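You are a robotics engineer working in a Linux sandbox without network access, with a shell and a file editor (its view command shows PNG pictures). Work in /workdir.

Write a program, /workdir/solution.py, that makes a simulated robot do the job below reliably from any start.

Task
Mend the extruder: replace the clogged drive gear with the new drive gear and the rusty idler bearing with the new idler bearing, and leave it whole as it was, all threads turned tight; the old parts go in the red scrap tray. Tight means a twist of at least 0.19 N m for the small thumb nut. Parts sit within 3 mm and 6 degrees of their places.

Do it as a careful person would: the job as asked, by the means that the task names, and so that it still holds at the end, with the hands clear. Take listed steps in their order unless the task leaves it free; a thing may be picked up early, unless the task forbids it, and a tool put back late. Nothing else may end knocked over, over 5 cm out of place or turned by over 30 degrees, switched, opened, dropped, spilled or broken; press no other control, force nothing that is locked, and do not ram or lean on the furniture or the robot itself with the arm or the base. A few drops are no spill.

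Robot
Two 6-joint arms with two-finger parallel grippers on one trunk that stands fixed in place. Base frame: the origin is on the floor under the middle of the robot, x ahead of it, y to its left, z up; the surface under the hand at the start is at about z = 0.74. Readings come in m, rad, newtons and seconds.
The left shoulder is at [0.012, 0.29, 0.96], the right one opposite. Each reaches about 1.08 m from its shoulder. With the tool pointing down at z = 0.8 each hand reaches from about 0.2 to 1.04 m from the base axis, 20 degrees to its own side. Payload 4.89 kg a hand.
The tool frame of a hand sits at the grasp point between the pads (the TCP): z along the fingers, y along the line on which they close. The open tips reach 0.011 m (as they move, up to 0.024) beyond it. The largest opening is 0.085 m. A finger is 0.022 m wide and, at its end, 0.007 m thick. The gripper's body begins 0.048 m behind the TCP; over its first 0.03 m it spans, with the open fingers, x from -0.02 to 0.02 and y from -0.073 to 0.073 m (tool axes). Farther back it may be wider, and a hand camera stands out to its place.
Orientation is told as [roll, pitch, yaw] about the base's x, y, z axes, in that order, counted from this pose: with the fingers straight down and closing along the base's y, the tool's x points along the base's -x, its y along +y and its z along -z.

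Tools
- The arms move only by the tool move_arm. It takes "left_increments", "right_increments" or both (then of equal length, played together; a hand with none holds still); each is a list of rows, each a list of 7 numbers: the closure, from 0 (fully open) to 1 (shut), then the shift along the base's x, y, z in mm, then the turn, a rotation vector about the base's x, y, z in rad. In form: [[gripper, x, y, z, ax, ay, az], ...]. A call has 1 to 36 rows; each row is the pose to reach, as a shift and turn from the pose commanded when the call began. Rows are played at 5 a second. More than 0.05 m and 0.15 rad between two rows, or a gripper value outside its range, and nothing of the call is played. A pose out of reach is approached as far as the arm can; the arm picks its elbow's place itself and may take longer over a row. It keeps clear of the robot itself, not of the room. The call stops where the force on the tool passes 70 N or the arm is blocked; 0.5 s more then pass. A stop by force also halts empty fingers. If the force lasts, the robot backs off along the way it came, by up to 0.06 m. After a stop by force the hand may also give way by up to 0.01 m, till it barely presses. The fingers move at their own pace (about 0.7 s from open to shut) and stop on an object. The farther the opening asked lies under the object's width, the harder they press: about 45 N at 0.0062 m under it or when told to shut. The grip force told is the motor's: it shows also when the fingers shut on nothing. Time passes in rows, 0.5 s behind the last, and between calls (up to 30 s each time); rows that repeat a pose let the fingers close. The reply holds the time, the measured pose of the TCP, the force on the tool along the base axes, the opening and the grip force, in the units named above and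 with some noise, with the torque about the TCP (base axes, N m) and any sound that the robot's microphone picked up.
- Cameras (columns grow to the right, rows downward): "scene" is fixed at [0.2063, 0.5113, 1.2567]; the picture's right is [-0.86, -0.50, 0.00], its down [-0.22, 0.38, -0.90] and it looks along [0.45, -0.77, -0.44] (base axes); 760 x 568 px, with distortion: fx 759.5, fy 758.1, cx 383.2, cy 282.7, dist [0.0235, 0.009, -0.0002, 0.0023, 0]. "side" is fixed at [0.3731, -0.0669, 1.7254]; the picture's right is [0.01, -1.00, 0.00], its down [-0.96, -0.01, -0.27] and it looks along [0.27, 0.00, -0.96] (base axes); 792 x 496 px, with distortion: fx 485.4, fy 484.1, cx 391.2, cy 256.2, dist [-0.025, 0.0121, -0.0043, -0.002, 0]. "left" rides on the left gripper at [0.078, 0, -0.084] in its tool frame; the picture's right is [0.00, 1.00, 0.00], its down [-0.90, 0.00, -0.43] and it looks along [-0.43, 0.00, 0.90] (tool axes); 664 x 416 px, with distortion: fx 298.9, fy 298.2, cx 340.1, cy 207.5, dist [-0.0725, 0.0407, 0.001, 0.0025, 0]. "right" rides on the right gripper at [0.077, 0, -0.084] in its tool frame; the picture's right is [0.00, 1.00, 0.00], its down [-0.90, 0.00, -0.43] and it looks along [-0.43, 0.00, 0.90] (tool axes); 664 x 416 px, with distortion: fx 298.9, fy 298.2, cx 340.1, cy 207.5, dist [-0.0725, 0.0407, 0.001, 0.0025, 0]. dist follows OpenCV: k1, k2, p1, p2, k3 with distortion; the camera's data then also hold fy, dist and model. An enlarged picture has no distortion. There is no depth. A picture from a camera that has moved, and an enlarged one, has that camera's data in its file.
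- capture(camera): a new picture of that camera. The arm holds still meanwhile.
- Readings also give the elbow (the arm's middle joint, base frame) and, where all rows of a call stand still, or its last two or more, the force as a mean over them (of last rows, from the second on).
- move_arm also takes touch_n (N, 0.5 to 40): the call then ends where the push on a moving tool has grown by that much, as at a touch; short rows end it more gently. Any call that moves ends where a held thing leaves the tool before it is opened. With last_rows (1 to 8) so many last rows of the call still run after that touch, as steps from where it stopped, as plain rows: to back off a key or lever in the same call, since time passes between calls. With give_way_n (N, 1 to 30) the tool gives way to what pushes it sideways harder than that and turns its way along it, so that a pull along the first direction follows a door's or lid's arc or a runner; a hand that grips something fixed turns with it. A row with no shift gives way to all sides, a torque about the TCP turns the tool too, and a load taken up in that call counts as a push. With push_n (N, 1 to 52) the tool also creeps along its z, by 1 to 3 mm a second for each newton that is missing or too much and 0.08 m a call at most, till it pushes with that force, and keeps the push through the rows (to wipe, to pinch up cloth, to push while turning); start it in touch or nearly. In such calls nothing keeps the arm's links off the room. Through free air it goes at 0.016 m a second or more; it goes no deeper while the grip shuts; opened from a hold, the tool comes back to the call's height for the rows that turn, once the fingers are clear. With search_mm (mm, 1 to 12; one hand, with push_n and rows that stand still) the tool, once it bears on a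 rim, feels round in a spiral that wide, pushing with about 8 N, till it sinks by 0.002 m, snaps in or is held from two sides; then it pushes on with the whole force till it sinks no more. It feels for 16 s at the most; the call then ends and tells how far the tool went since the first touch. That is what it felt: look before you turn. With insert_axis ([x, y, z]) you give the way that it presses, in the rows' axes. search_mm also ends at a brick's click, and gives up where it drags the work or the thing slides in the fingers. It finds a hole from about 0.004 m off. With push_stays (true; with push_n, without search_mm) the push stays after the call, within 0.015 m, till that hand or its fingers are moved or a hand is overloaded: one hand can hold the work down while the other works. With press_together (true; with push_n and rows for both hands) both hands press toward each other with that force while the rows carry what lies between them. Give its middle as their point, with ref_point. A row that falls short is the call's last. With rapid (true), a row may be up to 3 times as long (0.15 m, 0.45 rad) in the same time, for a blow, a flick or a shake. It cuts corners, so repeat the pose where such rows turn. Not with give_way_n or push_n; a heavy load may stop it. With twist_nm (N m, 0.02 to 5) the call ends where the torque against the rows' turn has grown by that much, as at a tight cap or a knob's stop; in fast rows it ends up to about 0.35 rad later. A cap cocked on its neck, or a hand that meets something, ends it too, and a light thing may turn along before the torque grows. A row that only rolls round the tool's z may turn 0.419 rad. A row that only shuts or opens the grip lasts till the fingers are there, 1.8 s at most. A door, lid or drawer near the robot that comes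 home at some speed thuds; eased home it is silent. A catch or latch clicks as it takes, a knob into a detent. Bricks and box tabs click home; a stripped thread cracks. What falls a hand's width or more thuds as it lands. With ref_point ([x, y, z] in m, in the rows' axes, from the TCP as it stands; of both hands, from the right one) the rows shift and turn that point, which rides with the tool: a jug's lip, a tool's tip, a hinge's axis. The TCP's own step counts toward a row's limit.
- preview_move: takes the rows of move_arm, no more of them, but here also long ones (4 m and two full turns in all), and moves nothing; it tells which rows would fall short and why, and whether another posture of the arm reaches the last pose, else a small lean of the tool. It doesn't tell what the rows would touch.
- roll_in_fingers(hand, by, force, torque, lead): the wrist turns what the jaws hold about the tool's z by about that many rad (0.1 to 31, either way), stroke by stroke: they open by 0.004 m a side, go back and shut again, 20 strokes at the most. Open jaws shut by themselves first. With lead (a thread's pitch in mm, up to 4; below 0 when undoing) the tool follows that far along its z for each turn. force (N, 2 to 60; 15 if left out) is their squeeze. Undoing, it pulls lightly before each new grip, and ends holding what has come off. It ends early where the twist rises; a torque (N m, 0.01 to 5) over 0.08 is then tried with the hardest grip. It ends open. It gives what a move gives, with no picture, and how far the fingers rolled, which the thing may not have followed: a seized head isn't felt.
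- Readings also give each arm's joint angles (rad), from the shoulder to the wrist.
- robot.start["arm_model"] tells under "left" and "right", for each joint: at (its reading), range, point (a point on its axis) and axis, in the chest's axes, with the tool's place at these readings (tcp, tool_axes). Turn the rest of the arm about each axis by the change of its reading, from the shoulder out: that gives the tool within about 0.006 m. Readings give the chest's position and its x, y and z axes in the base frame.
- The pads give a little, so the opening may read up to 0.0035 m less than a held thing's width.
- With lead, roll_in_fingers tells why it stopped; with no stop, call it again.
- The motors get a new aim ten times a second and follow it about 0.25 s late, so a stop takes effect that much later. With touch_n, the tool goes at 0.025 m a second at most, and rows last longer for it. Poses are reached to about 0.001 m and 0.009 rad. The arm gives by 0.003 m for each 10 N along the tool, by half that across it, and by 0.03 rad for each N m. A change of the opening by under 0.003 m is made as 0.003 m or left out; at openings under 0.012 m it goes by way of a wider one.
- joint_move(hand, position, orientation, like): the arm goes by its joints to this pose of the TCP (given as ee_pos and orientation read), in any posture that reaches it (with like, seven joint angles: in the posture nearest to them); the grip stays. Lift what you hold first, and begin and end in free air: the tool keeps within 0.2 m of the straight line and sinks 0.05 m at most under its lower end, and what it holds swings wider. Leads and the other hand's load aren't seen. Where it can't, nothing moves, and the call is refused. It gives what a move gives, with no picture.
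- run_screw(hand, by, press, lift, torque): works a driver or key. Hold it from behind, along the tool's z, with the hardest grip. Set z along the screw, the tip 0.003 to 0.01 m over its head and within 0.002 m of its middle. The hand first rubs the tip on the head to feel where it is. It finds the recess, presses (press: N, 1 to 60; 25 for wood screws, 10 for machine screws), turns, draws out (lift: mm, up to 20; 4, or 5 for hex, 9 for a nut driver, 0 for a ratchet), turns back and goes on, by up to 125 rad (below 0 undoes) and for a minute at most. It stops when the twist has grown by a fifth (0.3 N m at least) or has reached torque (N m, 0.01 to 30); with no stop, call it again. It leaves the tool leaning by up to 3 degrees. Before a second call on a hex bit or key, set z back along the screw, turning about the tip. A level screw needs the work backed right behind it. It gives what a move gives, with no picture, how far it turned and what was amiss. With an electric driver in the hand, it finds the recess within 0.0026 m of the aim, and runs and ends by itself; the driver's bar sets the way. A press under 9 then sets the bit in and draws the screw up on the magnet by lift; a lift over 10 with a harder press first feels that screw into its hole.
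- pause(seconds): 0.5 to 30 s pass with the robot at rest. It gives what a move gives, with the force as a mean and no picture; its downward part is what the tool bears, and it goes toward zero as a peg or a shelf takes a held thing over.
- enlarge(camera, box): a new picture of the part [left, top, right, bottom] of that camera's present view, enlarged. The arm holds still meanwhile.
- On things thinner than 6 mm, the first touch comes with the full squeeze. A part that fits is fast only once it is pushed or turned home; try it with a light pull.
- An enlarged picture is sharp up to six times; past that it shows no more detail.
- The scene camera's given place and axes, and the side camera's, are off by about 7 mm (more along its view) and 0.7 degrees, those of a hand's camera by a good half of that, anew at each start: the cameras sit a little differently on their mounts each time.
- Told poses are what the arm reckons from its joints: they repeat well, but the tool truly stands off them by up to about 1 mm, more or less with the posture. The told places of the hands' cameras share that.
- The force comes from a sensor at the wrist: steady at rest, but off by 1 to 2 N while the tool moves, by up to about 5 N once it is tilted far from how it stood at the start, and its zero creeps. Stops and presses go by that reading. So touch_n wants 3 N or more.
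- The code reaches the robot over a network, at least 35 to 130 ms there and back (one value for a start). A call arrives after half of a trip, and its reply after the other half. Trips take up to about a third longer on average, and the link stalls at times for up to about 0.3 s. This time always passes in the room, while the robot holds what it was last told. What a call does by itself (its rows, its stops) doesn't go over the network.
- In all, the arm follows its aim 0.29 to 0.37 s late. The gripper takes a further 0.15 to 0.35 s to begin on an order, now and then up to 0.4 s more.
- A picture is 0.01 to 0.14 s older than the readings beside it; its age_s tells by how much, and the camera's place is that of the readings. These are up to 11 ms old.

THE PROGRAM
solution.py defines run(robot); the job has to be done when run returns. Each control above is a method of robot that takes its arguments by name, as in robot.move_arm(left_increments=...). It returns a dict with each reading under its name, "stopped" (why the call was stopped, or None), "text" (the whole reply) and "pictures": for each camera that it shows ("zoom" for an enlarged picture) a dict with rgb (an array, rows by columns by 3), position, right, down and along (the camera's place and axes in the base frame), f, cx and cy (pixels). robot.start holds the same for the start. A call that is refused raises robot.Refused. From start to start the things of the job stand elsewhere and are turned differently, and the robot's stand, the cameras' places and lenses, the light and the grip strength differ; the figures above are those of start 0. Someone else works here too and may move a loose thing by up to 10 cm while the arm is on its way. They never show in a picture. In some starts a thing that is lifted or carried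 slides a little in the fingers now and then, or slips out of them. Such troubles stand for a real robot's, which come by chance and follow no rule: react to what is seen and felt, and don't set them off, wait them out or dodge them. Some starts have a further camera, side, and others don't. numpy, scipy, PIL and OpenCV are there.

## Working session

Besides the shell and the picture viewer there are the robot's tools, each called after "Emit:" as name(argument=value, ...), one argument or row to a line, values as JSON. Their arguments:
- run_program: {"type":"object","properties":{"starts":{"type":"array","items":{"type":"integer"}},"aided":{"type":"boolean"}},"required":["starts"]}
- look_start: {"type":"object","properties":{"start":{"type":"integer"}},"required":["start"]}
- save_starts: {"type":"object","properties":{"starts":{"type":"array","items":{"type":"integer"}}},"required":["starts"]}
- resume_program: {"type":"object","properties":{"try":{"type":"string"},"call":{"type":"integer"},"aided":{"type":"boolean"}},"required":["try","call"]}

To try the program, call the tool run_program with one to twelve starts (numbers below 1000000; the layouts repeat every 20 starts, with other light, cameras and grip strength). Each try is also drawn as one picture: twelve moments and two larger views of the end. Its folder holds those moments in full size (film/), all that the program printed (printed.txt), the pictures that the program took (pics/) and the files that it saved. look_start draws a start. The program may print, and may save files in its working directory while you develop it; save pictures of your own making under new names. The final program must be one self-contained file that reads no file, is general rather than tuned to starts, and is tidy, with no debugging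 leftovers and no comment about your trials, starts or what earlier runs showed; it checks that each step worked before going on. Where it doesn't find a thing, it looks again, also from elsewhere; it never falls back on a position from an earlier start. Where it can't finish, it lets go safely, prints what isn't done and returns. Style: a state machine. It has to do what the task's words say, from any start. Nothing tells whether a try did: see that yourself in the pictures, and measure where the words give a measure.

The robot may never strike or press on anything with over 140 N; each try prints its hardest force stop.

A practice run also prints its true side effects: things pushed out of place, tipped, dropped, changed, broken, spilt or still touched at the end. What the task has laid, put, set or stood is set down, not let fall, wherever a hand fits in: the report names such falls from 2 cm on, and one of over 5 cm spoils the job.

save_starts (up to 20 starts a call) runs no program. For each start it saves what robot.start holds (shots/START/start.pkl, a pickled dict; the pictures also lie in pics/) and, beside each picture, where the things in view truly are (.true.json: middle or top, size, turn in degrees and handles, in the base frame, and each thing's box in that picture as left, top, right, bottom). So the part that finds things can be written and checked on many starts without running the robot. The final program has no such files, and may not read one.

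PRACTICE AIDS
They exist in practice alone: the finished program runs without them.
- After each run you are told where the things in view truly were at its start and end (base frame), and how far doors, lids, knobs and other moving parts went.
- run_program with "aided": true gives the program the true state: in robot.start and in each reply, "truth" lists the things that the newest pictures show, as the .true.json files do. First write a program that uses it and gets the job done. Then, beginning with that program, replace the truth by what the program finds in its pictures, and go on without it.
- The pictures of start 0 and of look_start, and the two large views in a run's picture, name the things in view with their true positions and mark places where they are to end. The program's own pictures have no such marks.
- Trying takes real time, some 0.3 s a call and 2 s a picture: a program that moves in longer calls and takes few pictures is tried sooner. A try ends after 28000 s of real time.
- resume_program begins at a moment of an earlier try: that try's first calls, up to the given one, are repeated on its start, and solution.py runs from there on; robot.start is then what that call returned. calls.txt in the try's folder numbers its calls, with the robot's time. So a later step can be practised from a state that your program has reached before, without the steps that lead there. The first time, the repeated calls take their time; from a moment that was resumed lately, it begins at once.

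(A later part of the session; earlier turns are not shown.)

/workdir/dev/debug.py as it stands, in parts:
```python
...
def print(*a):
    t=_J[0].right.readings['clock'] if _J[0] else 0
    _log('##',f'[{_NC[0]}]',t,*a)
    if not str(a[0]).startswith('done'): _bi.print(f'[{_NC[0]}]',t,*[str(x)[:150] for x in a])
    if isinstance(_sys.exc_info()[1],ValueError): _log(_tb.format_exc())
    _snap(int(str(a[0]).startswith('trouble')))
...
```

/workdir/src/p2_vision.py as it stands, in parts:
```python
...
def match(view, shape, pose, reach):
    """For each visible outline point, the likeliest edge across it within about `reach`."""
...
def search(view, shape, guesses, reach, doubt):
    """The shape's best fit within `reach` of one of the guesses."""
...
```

Emit:
run_program(
  starts=[309,310,311,312,313,314,315,316,317,318,319,320],
)

```text
start 309: the program ran to its end; ended at 887 s after 417 calls; force stops 0; side effects: none; picture: runs/034_start309/film.png
truly, at the start (base frame, m): extruder body middle [0.634, 0.015, 0.787], turned -140.0 degrees; new drive gear middle [0.626, 0.23, 0.751], turned -22.0 degrees; new idler bearing middle [0.463, 0.048, 0.745], turned -83.0 degrees; extruder cover middle [0.634, 0.015, 0.807], turned -140.0 degrees; small thumb nut middle [0.662, 0.039, 0.826], turned -140.0 degrees; small thumb nut middle [0.606, -0.009, 0.826], turned -140.0 degrees; clogged drive gear middle [0.642, 0.022, 0.801], turned -140.0 degrees; rusty idler bearing middle [0.625, 0.008, 0.801], turned -140.0 degrees; red scrap tray top [0.66, -0.27, 0.744], turned -99.0 degrees; extruder spares tray middle [0.688, 0.247, 0.744], turned -77.0 degrees; scrap tray middle [0.66, -0.27, 0.752], turned -99.0 degrees; leaflet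 middle [0.931, 0.0, 0.873], turned -97.0 degrees
truly, at the end (base frame, m): extruder body middle [0.634, 0.013, 0.787], turned -140.0 degrees; new drive gear middle [0.643, 0.02, 0.801], turned 18.0 degrees; new idler bearing middle [0.626, 0.006, 0.801], turned -15.0 degrees; extruder cover middle [0.634, 0.013, 0.807], turned -140.0 degrees; small thumb nut middle [0.662, 0.037, 0.826], turned 78.0 degrees; small thumb nut middle [0.606, -0.011, 0.826], turned 76.0 degrees; clogged drive gear middle [0.655, -0.293, 0.751], turned 180.0 degrees; rusty idler bearing middle [0.663, -0.249, 0.749], turned -180.0 degrees; red scrap tray top [0.66, -0.27, 0.744], turned -99.0 degrees; scrap tray middle [0.66, -0.27, 0.752], turned -99.0 degrees; extruder spares tray middle [0.688, 0.247, 0.744], turned -77.0 degrees
[210] 452.5 trouble at 'fit the new bearing': the new bearing slipped out of the left hand
real 1197 cpu 70 pics 92

start 310: the program ran to its end; ended at 881 s after 414 calls; force stops 0; side effects: none; picture: runs/034_start310/film.png
truly, at the start (base frame, m): extruder body middle [0.602, -0.018, 0.787], turned -106.0 degrees; new drive gear middle [0.491, -0.139, 0.747], turned 64.0 degrees; new idler bearing middle [0.508, -0.024, 0.745], turned -97.0 degrees; extruder cover middle [0.602, -0.018, 0.807], turned -106.0 degrees; small thumb nut middle [0.612, 0.018, 0.826], turned -106.0 degrees; small thumb nut middle [0.591, -0.053, 0.826], turned -106.0 degrees; clogged drive gear middle [0.605, -0.007, 0.801], turned -106.0 degrees; rusty idler bearing middle [0.599, -0.028, 0.801], turned -106.0 degrees; red scrap tray top [0.58, -0.292, 0.744], turned -108.0 degrees; extruder spares tray middle [0.593, 0.207, 0.744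], turned -99.0 degrees; scrap tray middle [0.58, -0.292, 0.752], turned -108.0 degrees; leaflet middle [0.824, -0.086, 0.873], turned -84.0 degrees
truly, at the end (base frame, m): extruder body middle [0.598, -0.018, 0.787], turned -107.0 degrees; new drive gear middle [0.602, -0.007, 0.801], turned 118.0 degrees; new idler bearing middle [0.595, -0.029, 0.801], turned -25.0 degrees; extruder cover middle [0.598, -0.018, 0.807], turned -107.0 degrees; small thumb nut middle [0.61, 0.017, 0.826], turned 156.0 degrees; small thumb nut middle [0.587, -0.053, 0.826], turned 153.0 degrees; clogged drive gear middle [0.577, -0.303, 0.751], turned -82.0 degrees; rusty idler bearing middle [0.589, -0.271, 0.749], turned 180.0 degrees; red scrap tray top [0.58, -0.292, 0.744], turned -108.0 degrees; scrap tray middle [0.58, -0.292, 0.752], turned -108.0 degrees; extruder spares tray middle [0.593, 0.207, 0.744], turned -99.0 degrees
[140] 309.3 trouble at 'scrap the clogged gear': the clogged gear slipped out of the right hand
[156] 335.0 trouble at 'scrap the clogged gear': the clogged gear slipped out of the right hand
real 1236 cpu 33 pics 82

start 311: the program ran to its end; ended at 860 s after 390 calls; force stops 0; side effects: none; picture: runs/034_start311/film.png
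truly, at the start (base frame, m): extruder body middle [0.599, 0.08, 0.787], turned -98.0 degrees; new drive gear middle [0.73, -0.064, 0.747], turned -64.0 degrees; new idler bearing middle [0.489, 0.118, 0.745], turned -50.0 degrees; extruder cover middle [0.599, 0.08, 0.807], turned -98.0 degrees; small thumb nut middle [0.604, 0.117, 0.826], turned -98.0 degrees; small thumb nut middle [0.594, 0.044, 0.826], turned -98.0 degrees; clogged drive gear middle [0.601, 0.091, 0.801], turned -98.0 degrees; rusty idler bearing middle [0.598, 0.07, 0.801], turned -98.0 degrees; red scrap tray top [0.677, -0.222, 0.744], turned -89.0 degrees; extruder spares tray middle [0.695, 0.321, 0.744], turned -103.0 degrees; scrap tray middle [0.677, -0.222, 0.752], turned -89.0 degrees; leaflet middle [0.943, 0.035, 0.873], turned -93.0 degrees
truly, at the end (base frame, m): extruder body middle [0.6, 0.081, 0.787], turned -98.0 degrees; new drive gear middle [0.601, 0.092, 0.801], turned 16.0 degrees; new idler bearing middle [0.598, 0.07, 0.801], turned 32.0 degrees; extruder cover middle [0.6, 0.081, 0.807], turned -98.0 degrees; small thumb nut middle [0.605, 0.117, 0.826], turned 116.0 degrees; small thumb nut middle [0.594, 0.044, 0.826], turned 162.0 degrees; clogged drive gear middle [0.678, -0.244, 0.751], turned 180.0 degrees; rusty idler bearing middle [0.677, -0.2, 0.749], turned 180.0 degrees; red scrap tray top [0.678, -0.222, 0.744], turned -89.0 degrees; extruder spares tray middle [0.695, 0.321, 0.744], turned -103.0 degrees; scrap tray middle [0.678, -0.222, 0.752], turned -89.0 degrees
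real 1171 cpu 26 pics 69

start 312: the program ran to its end; ended at 856 s after 397 calls; force stops 0; side effects: none; picture: runs/034_start312/film.png
truly, at the start (base frame, m): extruder body middle [0.66, -0.059, 0.787], turned -74.0 degrees; new drive gear middle [0.71, 0.05, 0.747], turned 77.0 degrees; new idler bearing middle [0.651, 0.364, 0.749], turned -167.0 degrees; extruder cover middle [0.66, -0.059, 0.807], turned -74.0 degrees; small thumb nut middle [0.65, -0.023, 0.826], turned -74.0 degrees; small thumb nut middle [0.67, -0.094, 0.826], turned -74.0 degrees; clogged drive gear middle [0.657, -0.048, 0.801], turned -74.0 degrees; rusty idler bearing middle [0.663, -0.069, 0.801], turned -74.0 degrees; red scrap tray top [0.712, -0.269, 0.744], turned -90.0 degrees; extruder spares tray middle [0.65, 0.275, 0.744], turned -110.0 degrees; scrap tray middle [0.712, -0.269, 0.752], turned -90.0 degrees; leaflet middle [0.928, 0.009, 0.873], turned -99.0 degrees
truly, at the end (base frame, m): extruder body middle [0.662, -0.059, 0.787], turned -72.0 degrees; new drive gear middle [0.659, -0.049, 0.801], turned 6.0 degrees; new idler bearing middle [0.666, -0.07, 0.801], turned 122.0 degrees; extruder cover middle [0.662, -0.059, 0.807], turned -72.0 degrees; small thumb nut middle [0.65, -0.024, 0.826], turned 142.0 degrees; small thumb nut middle [0.674, -0.095, 0.826], turned -176.0 degrees; clogged drive gear middle [0.712, -0.291, 0.751], turned 180.0 degrees; rusty idler bearing middle [0.712, -0.246, 0.749], turned 0.0 degrees; red scrap tray top [0.712, -0.269, 0.744], turned -90.0 degrees; extruder spares tray middle [0.65, 0.275, 0.744], turned -110.0 degrees; scrap tray middle [0.712, -0.269, 0.752], turned -90.0 degrees
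real 1192 cpu 39 pics 74

start 313: the program ran to its end; ended at 838 s after 398 calls; force stops 0; side effects: none; picture: runs/034_start313/film.png
truly, at the start (base frame, m): extruder body middle [0.649, -0.019, 0.787], turned -62.0 degrees; new drive gear middle [0.588, 0.256, 0.751], turned -149.0 degrees; new idler bearing middle [0.729, 0.113, 0.745], turned -176.0 degrees; extruder cover middle [0.649, -0.019, 0.807], turned -62.0 degrees; small thumb nut middle [0.631, 0.014, 0.826], turned -62.0 degrees; small thumb nut middle [0.666, -0.052, 0.826], turned -62.0 degrees; clogged drive gear middle [0.643, -0.009, 0.801], turned -62.0 degrees; rusty idler bearing middle [0.654, -0.029, 0.801], turned -62.0 degrees; red scrap tray top [0.675, -0.216, 0.744], turned -112.0 degrees; extruder spares tray middle [0.644, 0.273, 0.744], turned -95.0 degrees; scrap tray middle [0.675, -0.216, 0.752], turned -112.0 degrees; leaflet middle [0.913, 0.015, 0.873], turned -93.0 degrees
truly, at the end (base frame, m): extruder body middle [0.648, -0.019, 0.787], turned -51.0 degrees; new drive gear middle [0.641, -0.011, 0.801], turned 163.0 degrees; new idler bearing middle [0.656, -0.028, 0.801], turned 133.0 degrees; extruder cover middle [0.648, -0.019, 0.807], turned -51.0 degrees; small thumb nut middle [0.625, 0.009, 0.826], turned -178.0 degrees; small thumb nut middle [0.672, -0.048, 0.826], turned -162.0 degrees; clogged drive gear middle [0.664, -0.243, 0.751], turned 0.0 degrees; rusty idler bearing middle [0.68, -0.204, 0.749], turned 0.0 degrees; red scrap tray top [0.675, -0.216, 0.744], turned -112.0 degrees; extruder spares tray middle [0.644, 0.273, 0.744], turned -95.0 degrees; scrap tray middle [0.675, -0.216, 0.752], turned -112.0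 degrees
[198] 428.9 trouble at 'scrap the rusty bearing': the rusty bearing slipped out of the right hand
real 1155 cpu 31 pics 81

start 314: the program ran to its end; ended at 889 s after 403 calls; force stops 0; side effects: none; picture: runs/034_start314/film.png
truly, at the start (base frame, m): extruder body middle [0.575, 0.081, 0.787], turned -105.0 degrees; new drive gear middle [0.455, 0.262, 0.747], turned 68.0 degrees; new idler bearing middle [0.7, 0.036, 0.745], turned 116.0 degrees; extruder cover middle [0.575, 0.081, 0.807], turned -105.0 degrees; small thumb nut middle [0.585, 0.117, 0.826], turned -105.0 degrees; small thumb nut middle [0.566, 0.045, 0.826], turned -105.0 degrees; clogged drive gear middle [0.578, 0.092, 0.801], turned -105.0 degrees; rusty idler bearing middle [0.573, 0.07, 0.801], turned -105.0 degrees; red scrap tray top [0.606, -0.137, 0.744], turned -112.0 degrees; scrap tray middle [0.606, -0.137, 0.752], turned -112.0 degrees; extruder spares tray middle [0.636, 0.304, 0.744], turned -92.0 degrees; leaflet middle [0.888, 0.088, 0.873], turned -92.0 degrees
truly, at the end (base frame, m): extruder body middle [0.574, 0.081, 0.787], turned -106.0 degrees; new drive gear middle [0.576, 0.092, 0.801], turned 142.0 degrees; new idler bearing middle [0.571, 0.07, 0.801], turned -173.0 degrees; extruder cover middle [0.574, 0.081, 0.807], turned -106.0 degrees; small thumb nut middle [0.584, 0.117, 0.826], turned 154.0 degrees; small thumb nut middle [0.563, 0.045, 0.826], turned 110.0 degrees; clogged drive gear middle [0.598, -0.157, 0.751], turned -180.0 degrees; rusty idler bearing middle [0.615, -0.117, 0.749], turned 176.0 degrees; red scrap tray top [0.606, -0.137, 0.744], turned -112.0 degrees; extruder spares tray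 middle [0.636, 0.304, 0.744], turned -92.0 degrees
real 1213 cpu 26 pics 69

start 315: the program ran to its end; ended at 1055 s after 461 calls; force stops 0; side effects: none; picture: runs/034_start315/film.png
truly, at the start (base frame, m): extruder body middle [0.605, -0.113, 0.787], turned -98.0 degrees; new drive gear middle [0.754, 0.057, 0.747], turned 49.0 degrees; new idler bearing middle [0.497, 0.014, 0.745], turned 57.0 degrees; extruder cover middle [0.605, -0.113, 0.807], turned -98.0 degrees; small thumb nut middle [0.61, -0.077, 0.826], turned -98.0 degrees; small thumb nut middle [0.6, -0.15, 0.826], turned -98.0 degrees; clogged drive gear middle [0.607, -0.102, 0.801], turned -98.0 degrees; rusty idler bearing middle [0.604, -0.124, 0.801], turned -98.0 degrees; red scrap tray top [0.746, -0.274, 0.744], turned -84.0 degrees; scrap tray middle [0.746, -0.274, 0.752], turned -84.0 degrees; extruder spares tray middle [0.725, 0.19, 0.744], turned -90.0 degrees
truly, at the end (base frame, m): extruder body middle [0.604, -0.115, 0.787], turned -99.0 degrees; new drive gear middle [0.606, -0.104, 0.801], turned 40.0 degrees; new idler bearing middle [0.602, -0.126, 0.801], turned 138.0 degrees; extruder cover middle [0.604, -0.115, 0.807], turned -100.0 degrees; small thumb nut middle [0.61, -0.079, 0.826], turned 145.0 degrees; small thumb nut middle [0.598, -0.152, 0.826], turned 158.0 degrees; clogged drive gear middle [0.75, -0.296, 0.751], turned 180.0 degrees; rusty idler bearing middle [0.745, -0.252, 0.749], turned 180.0 degrees; red scrap tray top [0.746, -0.274, 0.744], turned -84.0 degrees
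[110] 269.2 trouble at 'take the second thumb nut off': the second thumb nut slipped out of the right hand
[358] 838.3 trouble at 'tighten the second thumb nut': the second thumb nut takes no thread, so it has to be turned over
real 1396 cpu 38 pics 94

start 316: the program ran to its end; ended at 868 s after 393 calls; force stops 0; side effects: none; picture: runs/034_start316/film.png
truly, at the start (base frame, m): extruder body middle [0.747, -0.022, 0.787], turned -112.0 degrees; new drive gear middle [0.673, 0.325, 0.751], turned 39.0 degrees; new idler bearing middle [0.718, 0.294, 0.749], turned 130.0 degrees; extruder cover middle [0.747, -0.022, 0.807], turned -112.0 degrees; small thumb nut middle [0.761, 0.013, 0.826], turned -112.0 degrees; small thumb nut middle [0.733, -0.056, 0.826], turned -112.0 degrees; clogged drive gear middle [0.752, -0.011, 0.801], turned -112.0 degrees; rusty idler bearing middle [0.743, -0.032, 0.801], turned -112.0 degrees; red scrap tray top [0.728, -0.24, 0.744], turned -112.0 degrees; extruder spares tray middle [0.737, 0.249, 0.744], turned -82.0 degrees; scrap tray middle [0.728, -0.24, 0.752], turned -112.0 degrees
truly, at the end (base frame, m): extruder body middle [0.747, -0.023, 0.787], turned -111.0 degrees; new drive gear middle [0.751, -0.013, 0.801], turned 106.0 degrees; new idler bearing middle [0.743, -0.034, 0.801], turned -161.0 degrees; extruder cover middle [0.747, -0.023, 0.807], turned -111.0 degrees; small thumb nut middle [0.76, 0.011, 0.826], turned -122.0 degrees; small thumb nut middle [0.734, -0.058, 0.826], turned 101.0 degrees; clogged drive gear middle [0.72, -0.261, 0.751], turned -1.0 degrees; rusty idler bearing middle [0.736, -0.22, 0.749], turned 177.0 degrees; red scrap tray top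 [0.728, -0.24, 0.744], turned -112.0 degrees
real 1163 cpu 27 pics 70

start 317: the program ran to its end; ended at 932 s after 422 calls; force stops 0; side effects: none; picture: runs/034_start317/film.png
truly, at the start (base frame, m): extruder body middle [0.583, -0.156, 0.787], turned -61.0 degrees; new drive gear middle [0.768, -0.189, 0.747], turned 74.0 degrees; new idler bearing middle [0.724, -0.024, 0.745], turned 142.0 degrees; extruder cover middle [0.583, -0.156, 0.807], turned -61.0 degrees; small thumb nut middle [0.565, -0.124, 0.826], turned -61.0 degrees; small thumb nut middle [0.601, -0.189, 0.826], turned -61.0 degrees; clogged drive gear middle [0.578, -0.147, 0.801], turned -61.0 degrees; rusty idler bearing middle [0.589, -0.166, 0.801], turned -61.0 degrees; red scrap tray top [0.702, -0.359, 0.744], turned -94.0 degrees; scrap tray middle [0.702, -0.359, 0.752], turned -94.0 degrees; extruder spares tray middle [0.693, 0.164, 0.744], turned -82.0 degrees
truly, at the end (base frame, m): extruder body middle [0.582, -0.156, 0.787], turned -62.0 degrees; new drive gear middle [0.577, -0.147, 0.801], turned 12.0 degrees; new idler bearing middle [0.587, -0.166, 0.801], turned 80.0 degrees; extruder cover middle [0.582, -0.157, 0.807], turned -62.0 degrees; small thumb nut middle [0.565, -0.123, 0.826], turned -115.0 degrees; small thumb nut middle [0.599, -0.189, 0.826], turned 151.0 degrees; clogged drive gear middle [0.702, -0.379, 0.751], turned 0.0 degrees; rusty idler bearing middle [0.704, -0.337, 0.749], turned 0.0 degrees; red scrap tray top [0.702, -0.359, 0.744], turned -94.0 degrees; scrap tray middle [0.702, -0.359, 0.752], turned -94.0 degrees
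[38] 64.0 trouble at 'calibrate the left camera': the extruder is not where it was
real 1256 cpu 69 pics 95

start 318: the program ran to its end; ended at 886 s after 396 calls; force stops 0; side effects: none; picture: runs/034_start318/film.png
truly, at the start (base frame, m): extruder body middle [0.57, -0.077, 0.787], turned -83.0 degrees; new drive gear middle [0.749, 0.142, 0.747], turned 125.0 degrees; new idler bearing middle [0.693, 0.091, 0.745], turned 145.0 degrees; extruder cover middle [0.57, -0.077, 0.807], turned -83.0 degrees; small thumb nut middle [0.565, -0.04, 0.826], turned -83.0 degrees; small thumb nut middle [0.574, -0.114, 0.826], turned -83.0 degrees; clogged drive gear middle [0.569, -0.066, 0.801], turned -83.0 degrees; rusty idler bearing middle [0.571, -0.088, 0.801], turned -83.0 degrees; red scrap tray top [0.695, -0.276, 0.744], turned -92.0 degrees; scrap tray middle [0.695, -0.276, 0.752], turned -92.0 degrees; extruder spares tray middle [0.687, 0.28, 0.744], turned -97.0 degrees
truly, at the end (base frame, m): extruder body middle [0.563, -0.081, 0.787], turned -85.0 degrees; new drive gear middle [0.562, -0.07, 0.801], turned 117.0 degrees; new idler bearing middle [0.564, -0.092, 0.801], turned 60.0 degrees; extruder cover middle [0.563, -0.081, 0.807], turned -85.0 degrees; small thumb nut middle [0.56, -0.044, 0.826], turned 177.0 degrees; small thumb nut middle [0.567, -0.118, 0.826], turned 178.0 degrees; clogged drive gear middle [0.693, -0.299, 0.751], turned -1.0 degrees; rusty idler bearing middle [0.695, -0.255, 0.749], turned 0.0 degrees; red scrap tray top [0.695, -0.276, 0.744], turned -92.0 degrees; extruder spares tray middle [0.687, 0.28, 0.744], turned -97.0 degrees; scrap tray middle [0.695, -0.276, 0.752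], turned -92.0 degrees
real 1200 cpu 29 pics 69

start 319: the program ran to its end; ended at 913 s after 418 calls; force stops 0; side effects: none; picture: runs/034_start319/film.png
truly, at the start (base frame, m): extruder body middle [0.654, -0.026, 0.787], turned -63.0 degrees; new drive gear middle [0.499, 0.15, 0.747], turned 111.0 degrees; new idler bearing middle [0.722, 0.159, 0.745], turned -109.0 degrees; extruder cover middle [0.654, -0.026, 0.807], turned -63.0 degrees; small thumb nut middle [0.637, 0.007, 0.826], turned -63.0 degrees; small thumb nut middle [0.671, -0.059, 0.826], turned -63.0 degrees; clogged drive gear middle [0.649, -0.016, 0.801], turned -63.0 degrees; rusty idler bearing middle [0.659, -0.036, 0.801], turned -63.0 degrees; red scrap tray top [0.642, -0.226, 0.744], turned -100.0 degrees; extruder spares tray middle [0.682, 0.301, 0.744], turned -88.0 degrees; scrap tray middle [0.642, -0.226, 0.752], turned -100.0 degrees; leaflet middle [0.905, 0.033, 0.873], turned -98.0 degrees
truly, at the end (base frame, m): extruder body middle [0.653, -0.027, 0.787], turned -62.0 degrees; new drive gear middle [0.647, -0.017, 0.801], turned 49.0 degrees; new idler bearing middle [0.658, -0.037, 0.801], turned -110.0 degrees; extruder cover middle [0.653, -0.027, 0.807], turned -62.0 degrees; small thumb nut middle [0.635, 0.006, 0.826], turned -118.0 degrees; small thumb nut middle [0.67, -0.059, 0.826], turned -165.0 degrees; clogged drive gear middle [0.638, -0.248, 0.751], turned 0.0 degrees; rusty idler bearing middle [0.646, -0.205, 0.749], turned 0.0 degrees; red scrap tray top [0.642, -0.226, 0.744], turned -100.0 degrees; extruder spares tray middle [0.682, 0.301, 0.744], turned -88.0 degrees; scrap tray middle [0.642, -0.226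, 0.752], turned -100.0 degrees
real 1265 cpu 79 pics 86

start 320: the program ran to its end; ended at 817 s after 384 calls; force stops 0; side effects: none; picture: runs/034_start320/film.png
truly, at the start (base frame, m): extruder body middle [0.549, -0.067, 0.787], turned -152.0 degrees; new drive gear middle [0.665, -0.197, 0.747], turned -149.0 degrees; new idler bearing middle [0.721, 0.106, 0.749], turned 66.0 degrees; extruder cover middle [0.549, -0.067, 0.807], turned -152.0 degrees; small thumb nut middle [0.582, -0.05, 0.826], turned -152.0 degrees; small thumb nut middle [0.516, -0.084, 0.826], turned -152.0 degrees; clogged drive gear middle [0.559, -0.062, 0.801], turned -152.0 degrees; rusty idler bearing middle [0.539, -0.072, 0.801], turned -152.0 degrees; red scrap tray top [0.69, -0.353, 0.744], turned -73.0 degrees; scrap tray middle [0.69, -0.353, 0.752], turned -73.0 degrees; extruder spares tray middle [0.668, 0.143, 0.744], turned -91.0 degrees
truly, at the end (base frame, m): extruder body middle [0.55, -0.068, 0.787], turned -152.0 degrees; new drive gear middle [0.56, -0.062, 0.801], turned -120.0 degrees; new idler bearing middle [0.54, -0.073, 0.801], turned 93.0 degrees; extruder cover middle [0.55, -0.067, 0.807], turned -152.0 degrees; small thumb nut middle [0.583, -0.05, 0.826], turned 153.0 degrees; small thumb nut middle [0.517, -0.085, 0.826], turned 61.0 degrees; clogged drive gear middle [0.696, -0.374, 0.751], turned -179.0 degrees; rusty idler bearing middle [0.683, -0.333, 0.749], turned 180.0 degrees; red scrap tray top [0.69, -0.353, 0.744], turned -73.0 degrees; scrap tray middle [0.69, -0.353, 0.752], turned -73.0 degrees
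real 1146 cpu 31 pics 71
```

```bash
cd /workdir && cat > dev/tw.py <<'EOF'
# tw.py RUNGLOB : last twist readings of each tightening
import glob,re,sys
for f in sorted(glob.glob(f'/workdir/runs/{sys.argv[1]}*/log.txt')):
    out=[];cur=[]
    for l in open(f):
        m=re.match(r'\[(\d+)\] \S+ [lr] (\S+) .* Tz (\S+) w (\S+)',l)
        if m and m[2].startswith('tighten'): cur.append(float(m[3]))
        elif m and not m[2].startswith('set_fingers<tighten') and cur: out.append(f'{len(cur)-1}:{cur[-2]-cur[0]:.2f},{cur[-1]-cur[0]:.2f}'); cur=[]
    print(f.split('/')[-2],' '.join(out))
EOF
python3 dev/tw.py 034; grep -h "measure_body" runs/034_start313/log.txt | awk '{print $6,$7,$8,$9,$13}' | uniq | awk 'NR%2==0' | tr '\n' ';'
```

```text
034_start309 1:0.00,0.35 7:0.28,0.32 1:0.00,0.37
034_start310 3:0.28,0.36 7:0.29,0.36 1:0.00,0.33
034_start311 3:0.27,0.32 9:0.36,0.35 1:0.00,0.35
034_start312 11:0.30,0.34 6:0.32,0.33 1:0.00,0.38
034_start313 11:0.31,0.34 4:0.30,0.32 1:0.00,0.33
034_start314 2:0.29,0.35 9:0.38,0.36 1:0.00,0.35
034_start315 1:0.00,0.34 7:0.32,0.40 3:0.33,0.36
034_start316 7:0.28,0.34 9:0.28,0.40 1:0.00,0.40
034_start317 1:0.00,0.35 6:0.27,0.31 1:0.00,0.39
034_start318 1:0.00,0.33 5:0.35,0.35 1:0.00,0.33
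034_start319 10:0.32,0.32 7:0.28,0.38 1:0.00,0.35
034_start320 2:0.30,0.31 7:0.33,0.41 2:0.29,0.31
[648.72, -18.79, 738.9] rpy ;[648.91, -18.86, 738.9] rpy ;[649.14, -18.29, 738.9] rpy ;[649.98, -18.77, 738.9] rpy ;[649.29, -18.32, 738.9] rpy ;[649.48, -18.09, 738.9] rpy ;[649.24, -19.85, 738.9] rpy ;[649.35, -19.67, 740.2] rpy ;[649.08, -20.07, 740.2] rpy ;[649.18, -19.84, 740.2] rpy ;[649.23, -19.85, 738.9] rpy ;[649.29, -19.79, 738.9] rpy ;[649.02, -19.78, 738.9] rpy ;[648.87, -19.99, 738.9] rpy ;[648.92, -19.83, 738.9] rpy ;[648.96, -20.16, 738.9] rpy ;[648.39, -19.99, 738.9] rpy ;[648.44, -19.69, 738.9] rpy ;[648.24, -19.7, 738.9] rpy ;[648.46, -19.72, 738.9] rpy ;
```

```bash
cd /workdir && python3 dev/lg.py 034_start317 10 56 170 'rest'
```

```text
[10] pic #2 full
## [10] 12.8 done: look over the table
[11] 14.3 r move<travel<go 3  p [570.0,-40.5,1160.4] o [0.0,-0.049,0.002] F [0.2,0.1,0.7] Tz 0.01 w 85.2 0.0  
[12] pic #3 full locate<locate_flat<sightings LEAFLET q 0.82 [854.6,-115.52,740.43] rpy [0.0,-60.0,-5.0]
## [12] 14.3 done: find the leaflet,whose drawings look like the parts
[13] 17.0 r move<travel<go 3  p [570.5,-39.6,1160.6] o [0.0,-0.049,0.002] F [-0.0,-0.2,1.0] Tz -0.01 w 85.2 0.0  
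[14] pic #4 full
[17] pic #7 locate<locate_flat<sightings SPARES_TRAY q 0.98 [685.38,166.53,744.05] rpy [0.0,0.0,98.0]
[18] pic #8 fallen_fits<fits<fits GEAR q 0.95 [768.95,-178.88,729.15] rpy [-0.4,-0.9,163.4]
[19] pic #9 best_above_ground<fits<fits GEAR q 0.6 [711.33,-14.77,756.77] rpy [0.0,0.0,-0.5]
[20] pic #10 fallen_fits<fits<fits GEAR q 0.21 [668.83,-291.03,751.21] rpy [-99.5,-72.8,97.0]
[21] pic #11 fallen_fits<fits<fits GEAR q 0.37 [1003.08,525.19,737.34] rpy [-60.1,-86.0,17.7]
[22] pic #12 best_above_ground<fits<fits BEARING q 0.59 [724.05,-13.27,733.32] rpy [0.0,0.0,-1.6]
[23] pic #13 fallen_fits<fits<fits BEARING q 0.34 [762.67,-185.54,739.52] rpy [-85.4,-73.8,-34.7]
[24] pic #14 fallen_fits<fits<fits BEARING q 0.28 [666.25,-279.34,754.96] rpy [-37.9,-57.6,128.8]
[25] pic #15 fallen_fits<fits<fits BEARING q 0.25 [749.79,-288.78,747.56] rpy [-37.9,-57.4,129.1]
[26] 49.2 r move<travel<go 5  p [600.1,-40.0,1160.1] o [-0.005,0.296,-0.003] F [-1.3,-0.3,0.3] Tz 0.0 w 85.2 0.1  
[27] pic #16 full
[31] pic #20 best_above_ground<fits<fits GEAR q 0.84 [764.99,-179.69,730.35] rpy [0.0,0.0,0.2]
[32] pic #21 best_above_ground<fits<fits BEARING q 0.69 [721.96,-14.29,731.83] rpy [0.0,0.0,-0.4]
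[34] 58.8 l move<travel<go 8  p [579.9,260.0,1160.3] o [0.0,0.049,0.0] F [0.2,-0.5,0.7] Tz -0.01 w 85.2 0.0  
[35] pic #22 full
## [36] 58.8 done: find the extruder,the trays and the new parts
[37] 64.0 l move<travel<go 13  p [581.9,-180.9,999.7] o [0.001] F [0.2,-0.9,0.4] Tz 0.01 w 85.2 0.2  
[38] pic #24 locate<calibrate BODY q 0.39 [583.05,-149.28,747.62] rpy [0.0,0.0,118.6]
## [38] 64.0 trouble at 'calibrate the left camera': the extruder is not where it was
[40] 71.5 r move<travel<go 12  p [569.4,-39.5,1159.7] o [-0.007,-0.052,0.0] F [-0.2,0.5,1.0] Tz 0.0 w 85.2 0.2  
[41] pic #25 full
[44] 75.7 r move<travel<go 5  p [599.9,-40.0,1160.5] o [-0.002,0.295,0.002] F [-1.3,-0.1,0.6] Tz 0.0 w 85.2 0.1  
[45] pic #28 full
[50] 83.8 l move<travel<go 8  p [579.9,259.7,1160.5] o [0.002,0.047,0.002] F [0.3,-0.6,0.5] Tz -0.01 w 85.2 0.1  
[51] pic #32 full
[53] 88.9 l move<travel<go 13  p [581.9,-181.2,999.9] o [-0.006] F [0.3,-0.9,0.4] Tz -0.02 w 85.2 0.0  
[54] pic #34 calibrate BODY q 0.91 [581.8,-151.05,754.97] rpy [-0.3,0.0,118.7]
[55] 92.9 l move<travel<go 14  p [581.3,-131.2,899.7] o [1.601] F [0.2,-0.3,0.4] Tz -0.01 w 85.2 0.1  
[56] pic #35 calibrate BODY q 0.75 [578.73,-158.36,754.83] rpy [-0.0,-0.0,118.7]
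```

```bash
cd /workdir && grep -n "BODY" runs/034_start317/log.txt | head -44 | cut -c1-130; grep -h "measure_body" runs/034_start313/log.txt | awk '{print $NF}' | uniq | tr '\n' ' '; grep "^##" runs/034_start313/log.txt | cut -c1-120
```

```text
20:    fit locate<sightings<surest BODY q 0.45 [582.68, -145.18, 735.4] rpy [0.0, 0.0, 118.7]
21:    fit locate<sightings<surest BODY q 0.47 [582.6, -145.03, 735.74] rpy [0.0, 0.0, 118.7]
23:    fit locate<sightings<surest BODY q 0.09 [551.32, -101.42, 742.85] rpy [0.0, 0.0, 128.4]
24:    fit locate<sightings<surest BODY q 0.11 [551.27, -101.2, 743.19] rpy [0.0, 0.0, 128.6]
26:    fit locate<sightings<surest BODY q 0.13 [616.4, -212.79, 732.62] rpy [0.0, 0.0, 114.0]
27:    fit locate<sightings<surest BODY q 0.13 [617.34, -213.06, 730.48] rpy [0.0, 0.0, 114.7]
123:    fit locate<sightings<surest BODY q 0.5 [580.37, -146.49, 732.46] rpy [0.0, 0.0, 118.5]
124:    fit locate<sightings<surest BODY q 0.49 [580.36, -146.5, 732.47] rpy [0.0, 0.0, 118.5]
126:    fit locate<sightings<surest BODY q 0.13 [612.85, -211.52, 735.76] rpy [0.0, 0.0, 114.2]
127:    fit locate<sightings<surest BODY q 0.14 [613.22, -211.72, 735.04] rpy [0.0, 0.0, 114.5]
129:    fit locate<sightings<surest BODY q 0.07 [555.45, -96.25, 748.12] rpy [0.0, 0.0, 117.5]
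130:    fit locate<sightings<surest BODY q 0.12 [556.41, -101.28, 734.72] rpy [0.0, 0.0, 117.6]
141:    fit locate<sightings<surest BODY q 0.72 [581.7, -150.95, 754.09] rpy [0.0, 0.0, 118.6]
142:    fit locate<sightings<surest BODY q 0.73 [581.7, -150.89, 754.15] rpy [0.0, 0.0, 118.5]
146:    fit locate<calibrate BODY q 0.39 [583.05, -149.28, 747.62] rpy [0.0, 0.0, 118.6]
147:    fit locate<calibrate BODY q 0.32 [583.72, -150.3, 747.33] rpy [0.0, 0.0, 118.7]
148:    fit calibrate BODY q 0.36 [583.14, -148.94, 746.62] rpy [-0.4, -0.4, 118.7]
154:    fit locate<sightings<surest BODY q 0.49 [582.45, -145.15, 735.32] rpy [0.0, 0.0, 118.7]
155:    fit locate<sightings<surest BODY q 0.45 [582.36, -144.98, 735.64] rpy [0.0, 0.0, 118.7]
157:    fit locate<sightings<surest BODY q 0.09 [561.31, -95.61, 741.71] rpy [0.0, 0.0, 110.3]
158:    fit locate<sightings<surest BODY q 0.08 [560.86, -95.51, 742.84] rpy [0.0, 0.0, 110.6]
162:    fit locate<sightings<surest BODY q 0.51 [580.51, -146.58, 732.4] rpy [0.0, 0.0, 118.5]
163:    fit locate<sightings<surest BODY q 0.5 [580.5, -146.57, 732.49] rpy [0.0, 0.0, 118.5]
165:    fit locate<sightings<surest BODY q 0.12 [612.83, -211.24, 736.84] rpy [0.0, 0.0, 114.2]
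166:    fit locate<sightings<surest BODY q 0.14 [613.28, -211.68, 735.58] rpy [0.0, 0.0, 114.5]
168:    fit locate<sightings<surest BODY q 0.1 [555.37, -97.01, 748.64] rpy [0.0, 0.0, 118.6]
169:    fit locate<sightings<surest BODY q 0.12 [555.67, -100.47, 743.42] rpy [0.0, 0.0, 118.7]
174:    fit locate<sightings<surest BODY q 0.37 [582.93, -156.8, 748.51] rpy [0.0, 0.0, 118.1]
175:    fit locate<sightings<surest BODY q 0.7 [581.92, -151.05, 754.6] rpy [0.0, 0.0, 118.5]
178:    fit locate<calibrate BODY q 0.37 [583.23, -149.16, 747.72] rpy [0.0, 0.0, 118.7]
179:    fit locate<calibrate BODY q 0.53 [582.37, -151.44, 752.06] rpy [0.0, 0.0, 118.7]
180:    fit calibrate BODY q 0.91 [581.8, -151.05, 754.97] rpy [-0.3, 0.0, 118.7]
183:    fit locate<calibrate BODY q 0.3 [578.94, -158.59, 749.02] rpy [0.0, 0.0, 118.7]
184:    fit locate<calibrate BODY q 0.31 [578.71, -158.71, 750.04] rpy [0.0, 0.0, 118.7]
185:    fit calibrate BODY q 0.75 [578.73, -158.36, 754.83] rpy [-0.0, -0.0, 118.7]
188:    fit locate<calibrate BODY q 0.81 [581.1, -151.35, 754.44] rpy [0.0, 0.0, 118.6]
189:    fit locate<calibrate BODY q 0.8 [581.1, -151.36, 754.39] rpy [0.0, 0.0, 118.7]
190:    fit calibrate BODY q 0.87 [581.27, -151.25, 754.69] rpy [-0.2, 0.1, 118.6]
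193:    fit locate<calibrate BODY q 0.38 [587.71, -154.42, 750.41] rpy [0.0, 0.0, 118.6]
194:    fit locate<calibrate BODY q 0.52 [587.26, -154.68, 751.57] rpy [0.0, 0.0, 118.7]
195:    fit calibrate BODY q 0.96 [588.15, -154.26, 754.93] rpy [-0.0, 0.2, 118.7]
204:    fit locate<calibrate BODY q 0.57 [584.57, -148.3, 735.42] rpy [0.0, 0.0, 118.5]
205:    fit locate<calibrate BODY q 0.58 [584.55, -148.33, 735.49] rpy [0.0, 0.0, 118.4]
206:    fit calibrate BODY q 0.83 [583.83, -147.31, 735.49] rpy [0.1, -0.9, 118.7]
117.6] 117.7] 117.6] 117.5] -62.5] -62.7] -52.5] -50.6] -50.8] -50.9] -50.8] -50.9] -50.7] -50.6] -50.9] -50.8] -51.1] -51.0] -51.2] -50.8] -51.4] -51.3] -51.0] -50.9] ## [10] 12.6 done: look over the table
## [12] 14.1 done: find the leaflet, whose drawings look like the parts
## [30] 31.0 done: find the extruder, the trays and the new parts
## [42] 55.2 done: calibrate the left camera
## [55] 81.3 done: calibrate the right camera
## [86] 169.5 done: take the first thumb nut off
## [117] 261.1 done: take the second thumb nut off
## [133] 295.1 done: take the cover off
## [136] 298.1 done: tell the gear's end from the bearing's
## [154] 327.0 done: scrap the clogged gear
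## [198] 428.9 trouble at 'scrap the rusty bearing': the rusty bearing slipped out of the right hand
## [205] 436.3 done: scrap the rusty bearing
## [226] 479.8 done: fit the new gear
## [247] 520.1 done: fit the new bearing
## [267] 566.0 done: fit the cover
## [326] 689.6 done: tighten the first thumb nut
## [378] 809.4 done: tighten the second thumb nut
## [391] 830.2 done: check that the first thumb nut is still tight
## [397] 834.5 done: check that the old parts are in the scrap tray
```

```bash
cd /workdir && python3 dev/lg.py 034_start313 154 206 170 'rest'
```

```text
[154] 327.0 r move<set_down<scrap_part 1  p [659.0,-237.8,800.1] o [0.0] F [0.2,-0.1,-0.5] Tz 0.01 w 26.8 0.0  
## [154] 327.0 done: scrap the clogged gear
[155] 330.5 r move<travel<go 14  p [654.7,-28.0,893.8] o [-1.089] F [0.1,0.3,0.1] Tz -0.01 w 29.6 0.2  
[156] pic #37 locate<measure_body<visit BODY q 0.86 [649.48,-18.08,738.9] rpy [0.0,0.0,-62.7]
[157] 334.1 r move<scrap_part 13  p [657.5,-34.2,842.1] o [-1.089] F [-0.0,-0.1,0.6] Tz 0.0 w 29.6 0.1  
[158] 336.4 r feel<close_on<scrap_part 8  p [657.8,-34.3,819.8] o [-1.089] F [0.0,-0.2,0.4] Tz 0.02 w 29.6 0.0  
[159] 337.9 r set_fingers<close_on<scrap_part 1  p [657.4,-34.4,819.8] o [-1.098] F [-0.8,-0.9,0.3] Tz 0.0 w 22.0 45.0  
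[160] 339.2 r draw_off<scrap_part 3  p [657.4,-34.4,819.8] o [-1.098] F [-1.5,-1.1,0.2] Tz 0.0 w 22.0 45.4  
[161] 340.5 r draw_off<scrap_part 3  p [657.4,-34.4,819.8] e [-0.3,-0.3,-1.2] o [-1.098] F [-1.4,-3.0,-1.7] Tz 0.02 w 22.0 44.4  
[162] 341.8 r draw_off<scrap_part 3  p [657.8,-33.6,820.3] e [0.1,0.5,-2.7] o [-1.096] F [-0.3,-1.8,-6.5] Tz 0.06 w 22.0 44.9  
[163] 345.5 r draw_off<scrap_part 15  p [658.1,-33.9,820.8] e [0.4,0.2,-2.2] o [-1.1] F [0.4,0.7,-5.9] Tz -0.06 w 22.0 45.1  
[164] 346.8 r draw_off<scrap_part 3  p [658.1,-33.9,820.8] e [0.4,0.2,-2.0] o [-1.098] F [0.4,0.1,-5.8] Tz -0.03 w 22.0 45.3  
[165] 350.5 r draw_off<scrap_part 15  p [657.7,-33.7,821.6] e [-0.0,0.4,-1.2] o [-1.091] F [-0.2,-0.7,-2.6] Tz 0.07 w 22.0 44.7  
[166] 351.8 r draw_off<scrap_part 3  p [657.7,-33.7,821.6] e [-0.0,0.4,-2.1] o [-1.091] F [-0.3,-0.2,-5.3] Tz 0.03 w 22.0 44.4  
[167] 355.5 r draw_off<scrap_part 15  p [658.2,-34.0,822.3] e [0.5,0.1,-1.4] o [-1.096] F [2.3,0.2,-3.0] Tz -0.09 w 22.0 44.6  
[168] 356.8 r draw_off<scrap_part 3  p [658.3,-34.0,822.3] e [0.6,0.1,-2.1] o [-1.094] F [0.8,-0.3,-5.3] Tz -0.05 w 22.0 45.0  
[169] 360.5 r draw_off<scrap_part 15  p [658.4,-34.1,823.1] e [0.7,-0.0,-1.3] o [-1.094] F [-0.4,-0.3,-3.2] Tz 0.06 w 22.0 44.9  
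[170] 361.8 r draw_off<scrap_part 3  p [658.4,-34.1,823.2] e [0.7,-0.0,-1.9] o [-1.096] F [0.3,-0.4,-5.8] Tz 0.02 w 22.0 44.8  
[171] 365.5 r draw_off<scrap_part 15  p [657.8,-33.8,823.7] e [0.1,0.3,-1.4] o [-1.094] F [0.5,-0.2,-2.9] Tz -0.08 w 22.0 44.8  
[172] 366.8 r draw_off<scrap_part 3  p [657.9,-33.8,823.7] e [0.2,0.3,-2.2] o [-1.092] F [0.3,-0.1,-5.4] Tz -0.04 w 22.0 44.4  
[173] 370.5 r draw_off<scrap_part 15  p [658.0,-34.0,824.8] e [0.3,0.1,-1.1] o [-1.089] F [-0.9,-1.5,-3.0] Tz 0.09 w 22.0 44.9  
[174] 371.8 r draw_off<scrap_part 3  p [658.0,-34.0,824.8] e [0.3,0.1,-1.9] o [-1.091] F [0.5,-0.3,-5.7] Tz 0.04 w 22.0 45.1  
[175] 375.5 r draw_off<scrap_part 15  p [658.1,-33.8,825.5] e [0.4,0.3,-1.2] o [-1.094] F [0.7,-0.1,-3.0] Tz -0.08 w 22.0 44.8  
[176] 376.8 r draw_off<scrap_part 3  p [658.1,-33.8,825.5] e [0.4,0.3,-2.0] o [-1.092] F [0.0,-0.2,-5.4] Tz -0.02 w 22.0 44.8  
[177] 380.5 r draw_off<scrap_part 15  p [658.1,-34.1,826.3] e [0.4,-0.0,-1.2] o [-1.091] F [0.1,-0.5,-2.8] Tz 0.05 w 22.0 44.4  
[178] 381.8 r draw_off<scrap_part 3  p [658.1,-34.1,826.3] e [0.4,-0.0,-2.0] o [-1.091] F [0.2,0.0,-5.4] Tz 0.01 w 22.0 44.8  
[179] 385.5 r draw_off<scrap_part 15  p [658.0,-33.8,826.9] e [0.3,0.3,-1.4] o [-1.101] F [0.9,0.2,-3.3] Tz -0.09 w 22.0 45.5  
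[180] 386.8 r draw_off<scrap_part 3  p [658.0,-33.8,826.9] e [0.3,0.3,-2.0] o [-1.099] F [0.5,0.2,-5.9] Tz -0.04 w 22.0 44.8  
[181] 390.5 r draw_off<scrap_part 15  p [658.2,-33.9,828.1] o [-1.089] F [-0.2,-0.2,-2.9] Tz 0.07 w 22.0 44.6  
[182] 391.8 r draw_off<scrap_part 3  p [658.2,-33.9,828.1] e [0.5,0.2,-1.7] o [-1.091] F [-0.2,-0.5,-3.0] Tz 0.02 w 22.0 44.3  
[183] 395.5 r draw_off<scrap_part 15  p [658.1,-33.9,828.5] e [0.4,0.2,-1.3] o [-1.096] F [0.0,0.5,-2.8] Tz -0.09 w 22.0 44.7  
[184] 396.8 r draw_off<scrap_part 3  p [658.2,-33.9,828.5] e [0.5,0.2,-2.1] o [-1.095] F [0.5,-0.0,-5.2] Tz -0.05 w 22.0 44.1  
[185] 400.5 r draw_off<scrap_part 15  p [657.9,-34.0,829.4] e [0.2,0.1,-1.2] o [-1.092] F [-0.2,0.2,-3.0] Tz 0.07 w 22.0 44.9  
[186] 401.8 r draw_off<scrap_part 3  p [657.9,-33.9,829.4] e [0.2,0.2,-2.0] o [-1.092] F [0.7,0.0,-5.5] Tz 0.02 w 22.0 44.8  
[187] 405.5 r draw_off<scrap_part 15  p [657.8,-33.8,830.6] o [-1.094] F [0.9,0.1,-2.6] Tz -0.06 w 22.0 45.3  
[188] 406.8 r draw_off<scrap_part 3  p [657.8,-33.8,830.6] e [0.1,0.3,-1.7] o [-1.094] F [0.6,0.2,-4.9] Tz -0.02 w 22.0 45.0  
[189] 410.5 r draw_off<scrap_part 15  p [657.8,-33.9,832.7] o [-1.093] F [1.1,-0.1,0.6] Tz 0.03 w 22.0 44.4  
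[190] 411.8 r draw_off<scrap_part 3  p [657.8,-33.9,832.7] e [0.1,0.2,-1.5] o [-1.093] F [0.5,-0.2,-2.0] Tz 0.0 w 22.0 44.5  
[191] 413.1 r draw_off<scrap_part 3  p [657.7,-33.8,833.2] e [-0.0,0.3,-3.0] o [-1.094] F [0.2,0.1,-7.2] Tz -0.01 w 22.0 45.0  
[192] 416.8 r draw_off<scrap_part 15  p [658.5,-34.0,835.2] e [0.8,0.1,-1.0] o [-1.098] F [0.3,-2.8,-2.5] Tz -0.01 w 22.0 44.5  
[193] 418.1 r draw_off<scrap_part 3  p [658.5,-34.1,835.2] e [0.8,-0.0,-2.0] o [-1.098] F [0.5,-1.0,-5.4] Tz -0.01 w 22.0 44.9  
[194] 421.8 r draw_off<scrap_part 15  p [657.5,-34.1,837.2] o [-1.094] F [0.4,-0.3,-0.1] Tz -0.01 w 22.0 44.8  
[195] 423.1 r draw_off<scrap_part 3  p [657.6,-34.2,839.1] o [-1.094] F [0.5,-0.3,-0.2] Tz -0.01 w 22.0 44.7  
[196] 424.4 r draw_off<scrap_part 3  p [657.3,-33.9,841.0] o [-1.094] F [0.2,-0.3,-0.2] Tz 0.0 w 22.0 45.2  
[197] 425.8 r draw_off<scrap_part 3  p [657.4,-34.2,843.1] o [-1.094] F [0.2,-0.5,-0.3] Tz 0.02 w 22.0 44.7  
[198] 428.9 r move<travel<go 14  p [694.7,-216.2,893.5] o [0.0] F [0.2,-0.9,0.1] Tz 0.01 w 0.0 36.5 STOP14 the held thing left the tool
## [198] 428.9 trouble at 'scrap the rusty bearing': the rusty bearing slipped out of the right hand
[199] 430.4 r set_fingers<let_go<withdraw 1  p [694.9,-216.7,893.6] o [-0.002] F [0.2,-0.0,0.3] Tz 0.0 w 30.0 0.0  
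[200] 433.1 r move<travel<go 10  p [654.4,-27.9,893.8] o [-1.093] F [0.3,-0.2,0.0] Tz 0.0 w 50.0 0.0  
[201] pic #38 locate<measure_body<visit BODY q 0.88 [649.24,-19.85,738.9] rpy [0.0,0.0,-50.6]
[202] pic #39 look_at_peg<seek<recover BEARING q 0.13 [656.27,-28.36,799.25] rpy [0.0,0.0,-50.6]
[203] 436.3 r move<travel<go 10  p [569.8,-39.7,1160.0] o [0.004,-0.049,0.0] F [0.0,-0.5,0.3] Tz -0.02 w 84.8 0.0  
[204] pic #40 full
[205] pic #41 best_above_ground<fits<fits BEARING q 0.85 [679.97,-203.68,744.67] rpy [0.0,0.0,0.5]
## [205] 436.3 done: scrap the rusty bearing
```

```bash
cd /workdir && cat > dev/turn.py <<'EOF'
import glob,re,sys
for f in sorted(sum([glob.glob(f'/workdir/runs/{a}*/log.txt') for a in sys.argv[1:]],[])):
    ys=[];st='';big=[];n=0;p=None
    for l in open(f):
        m=re.search(r'measure_body.* BODY q (\S+) \[(\S+), (\S+), .*rpy \[.*, (\S+)\]',l)
        if 'draw_off<scrap_part 15' in l: n+=1
        if l.startswith('##') and 'done' in l: st=l.split('done: ')[-1].strip()
        if m and float(m[1])>0.55:
            y=float(m[4]); q=(float(m[2]),float(m[3]))
            if ys:
                d=(y-ys[-1]+90)%180-90; s=((q[0]-p[0])**2+(q[1]-p[1])**2)**.5
                if abs(d)>2.5 or s>4: big.append(f'{d:.0f}deg {s:.0f}mm after [{st}]')
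            ys.append(y); p=q
    if ys and big: print(f.split('/')[-2],f'total {(ys[-1]-ys[0]+90)%180-90:.0f}','wiggles',n,big)
EOF
python3 dev/turn.py 01 02 03
```

```text
022_start114 total 8 wiggles 22 ['8deg 1mm after [scrap the rusty bearing]']
022_start115 total 3 wiggles 18 ['3deg 1mm after [scrap the rusty bearing]']
024_start201 total 19 wiggles 16 ['18deg 4mm after [scrap the rusty bearing]']
024_start202 total -6 wiggles 21 ['-5deg 5mm after [tighten the second thumb nut]']
025_start201 total 4 wiggles 19 ['3deg 1mm after [scrap the rusty bearing]']
027_start203 total 3 wiggles 19 ['5deg 6mm after [fit the cover]']
027_start300 total 6 wiggles 0 ["6deg 8mm after [tell the gear's end from the bearing's]"]
027_start302 total -3 wiggles 10 ['-5deg 3mm after [take the second thumb nut off]']
030_start305 total -9 wiggles 16 ['-10deg 26mm after [tighten the first thumb nut]']
034_start313 total 12 wiggles 16 ['12deg 2mm after [scrap the clogged gear]']
```

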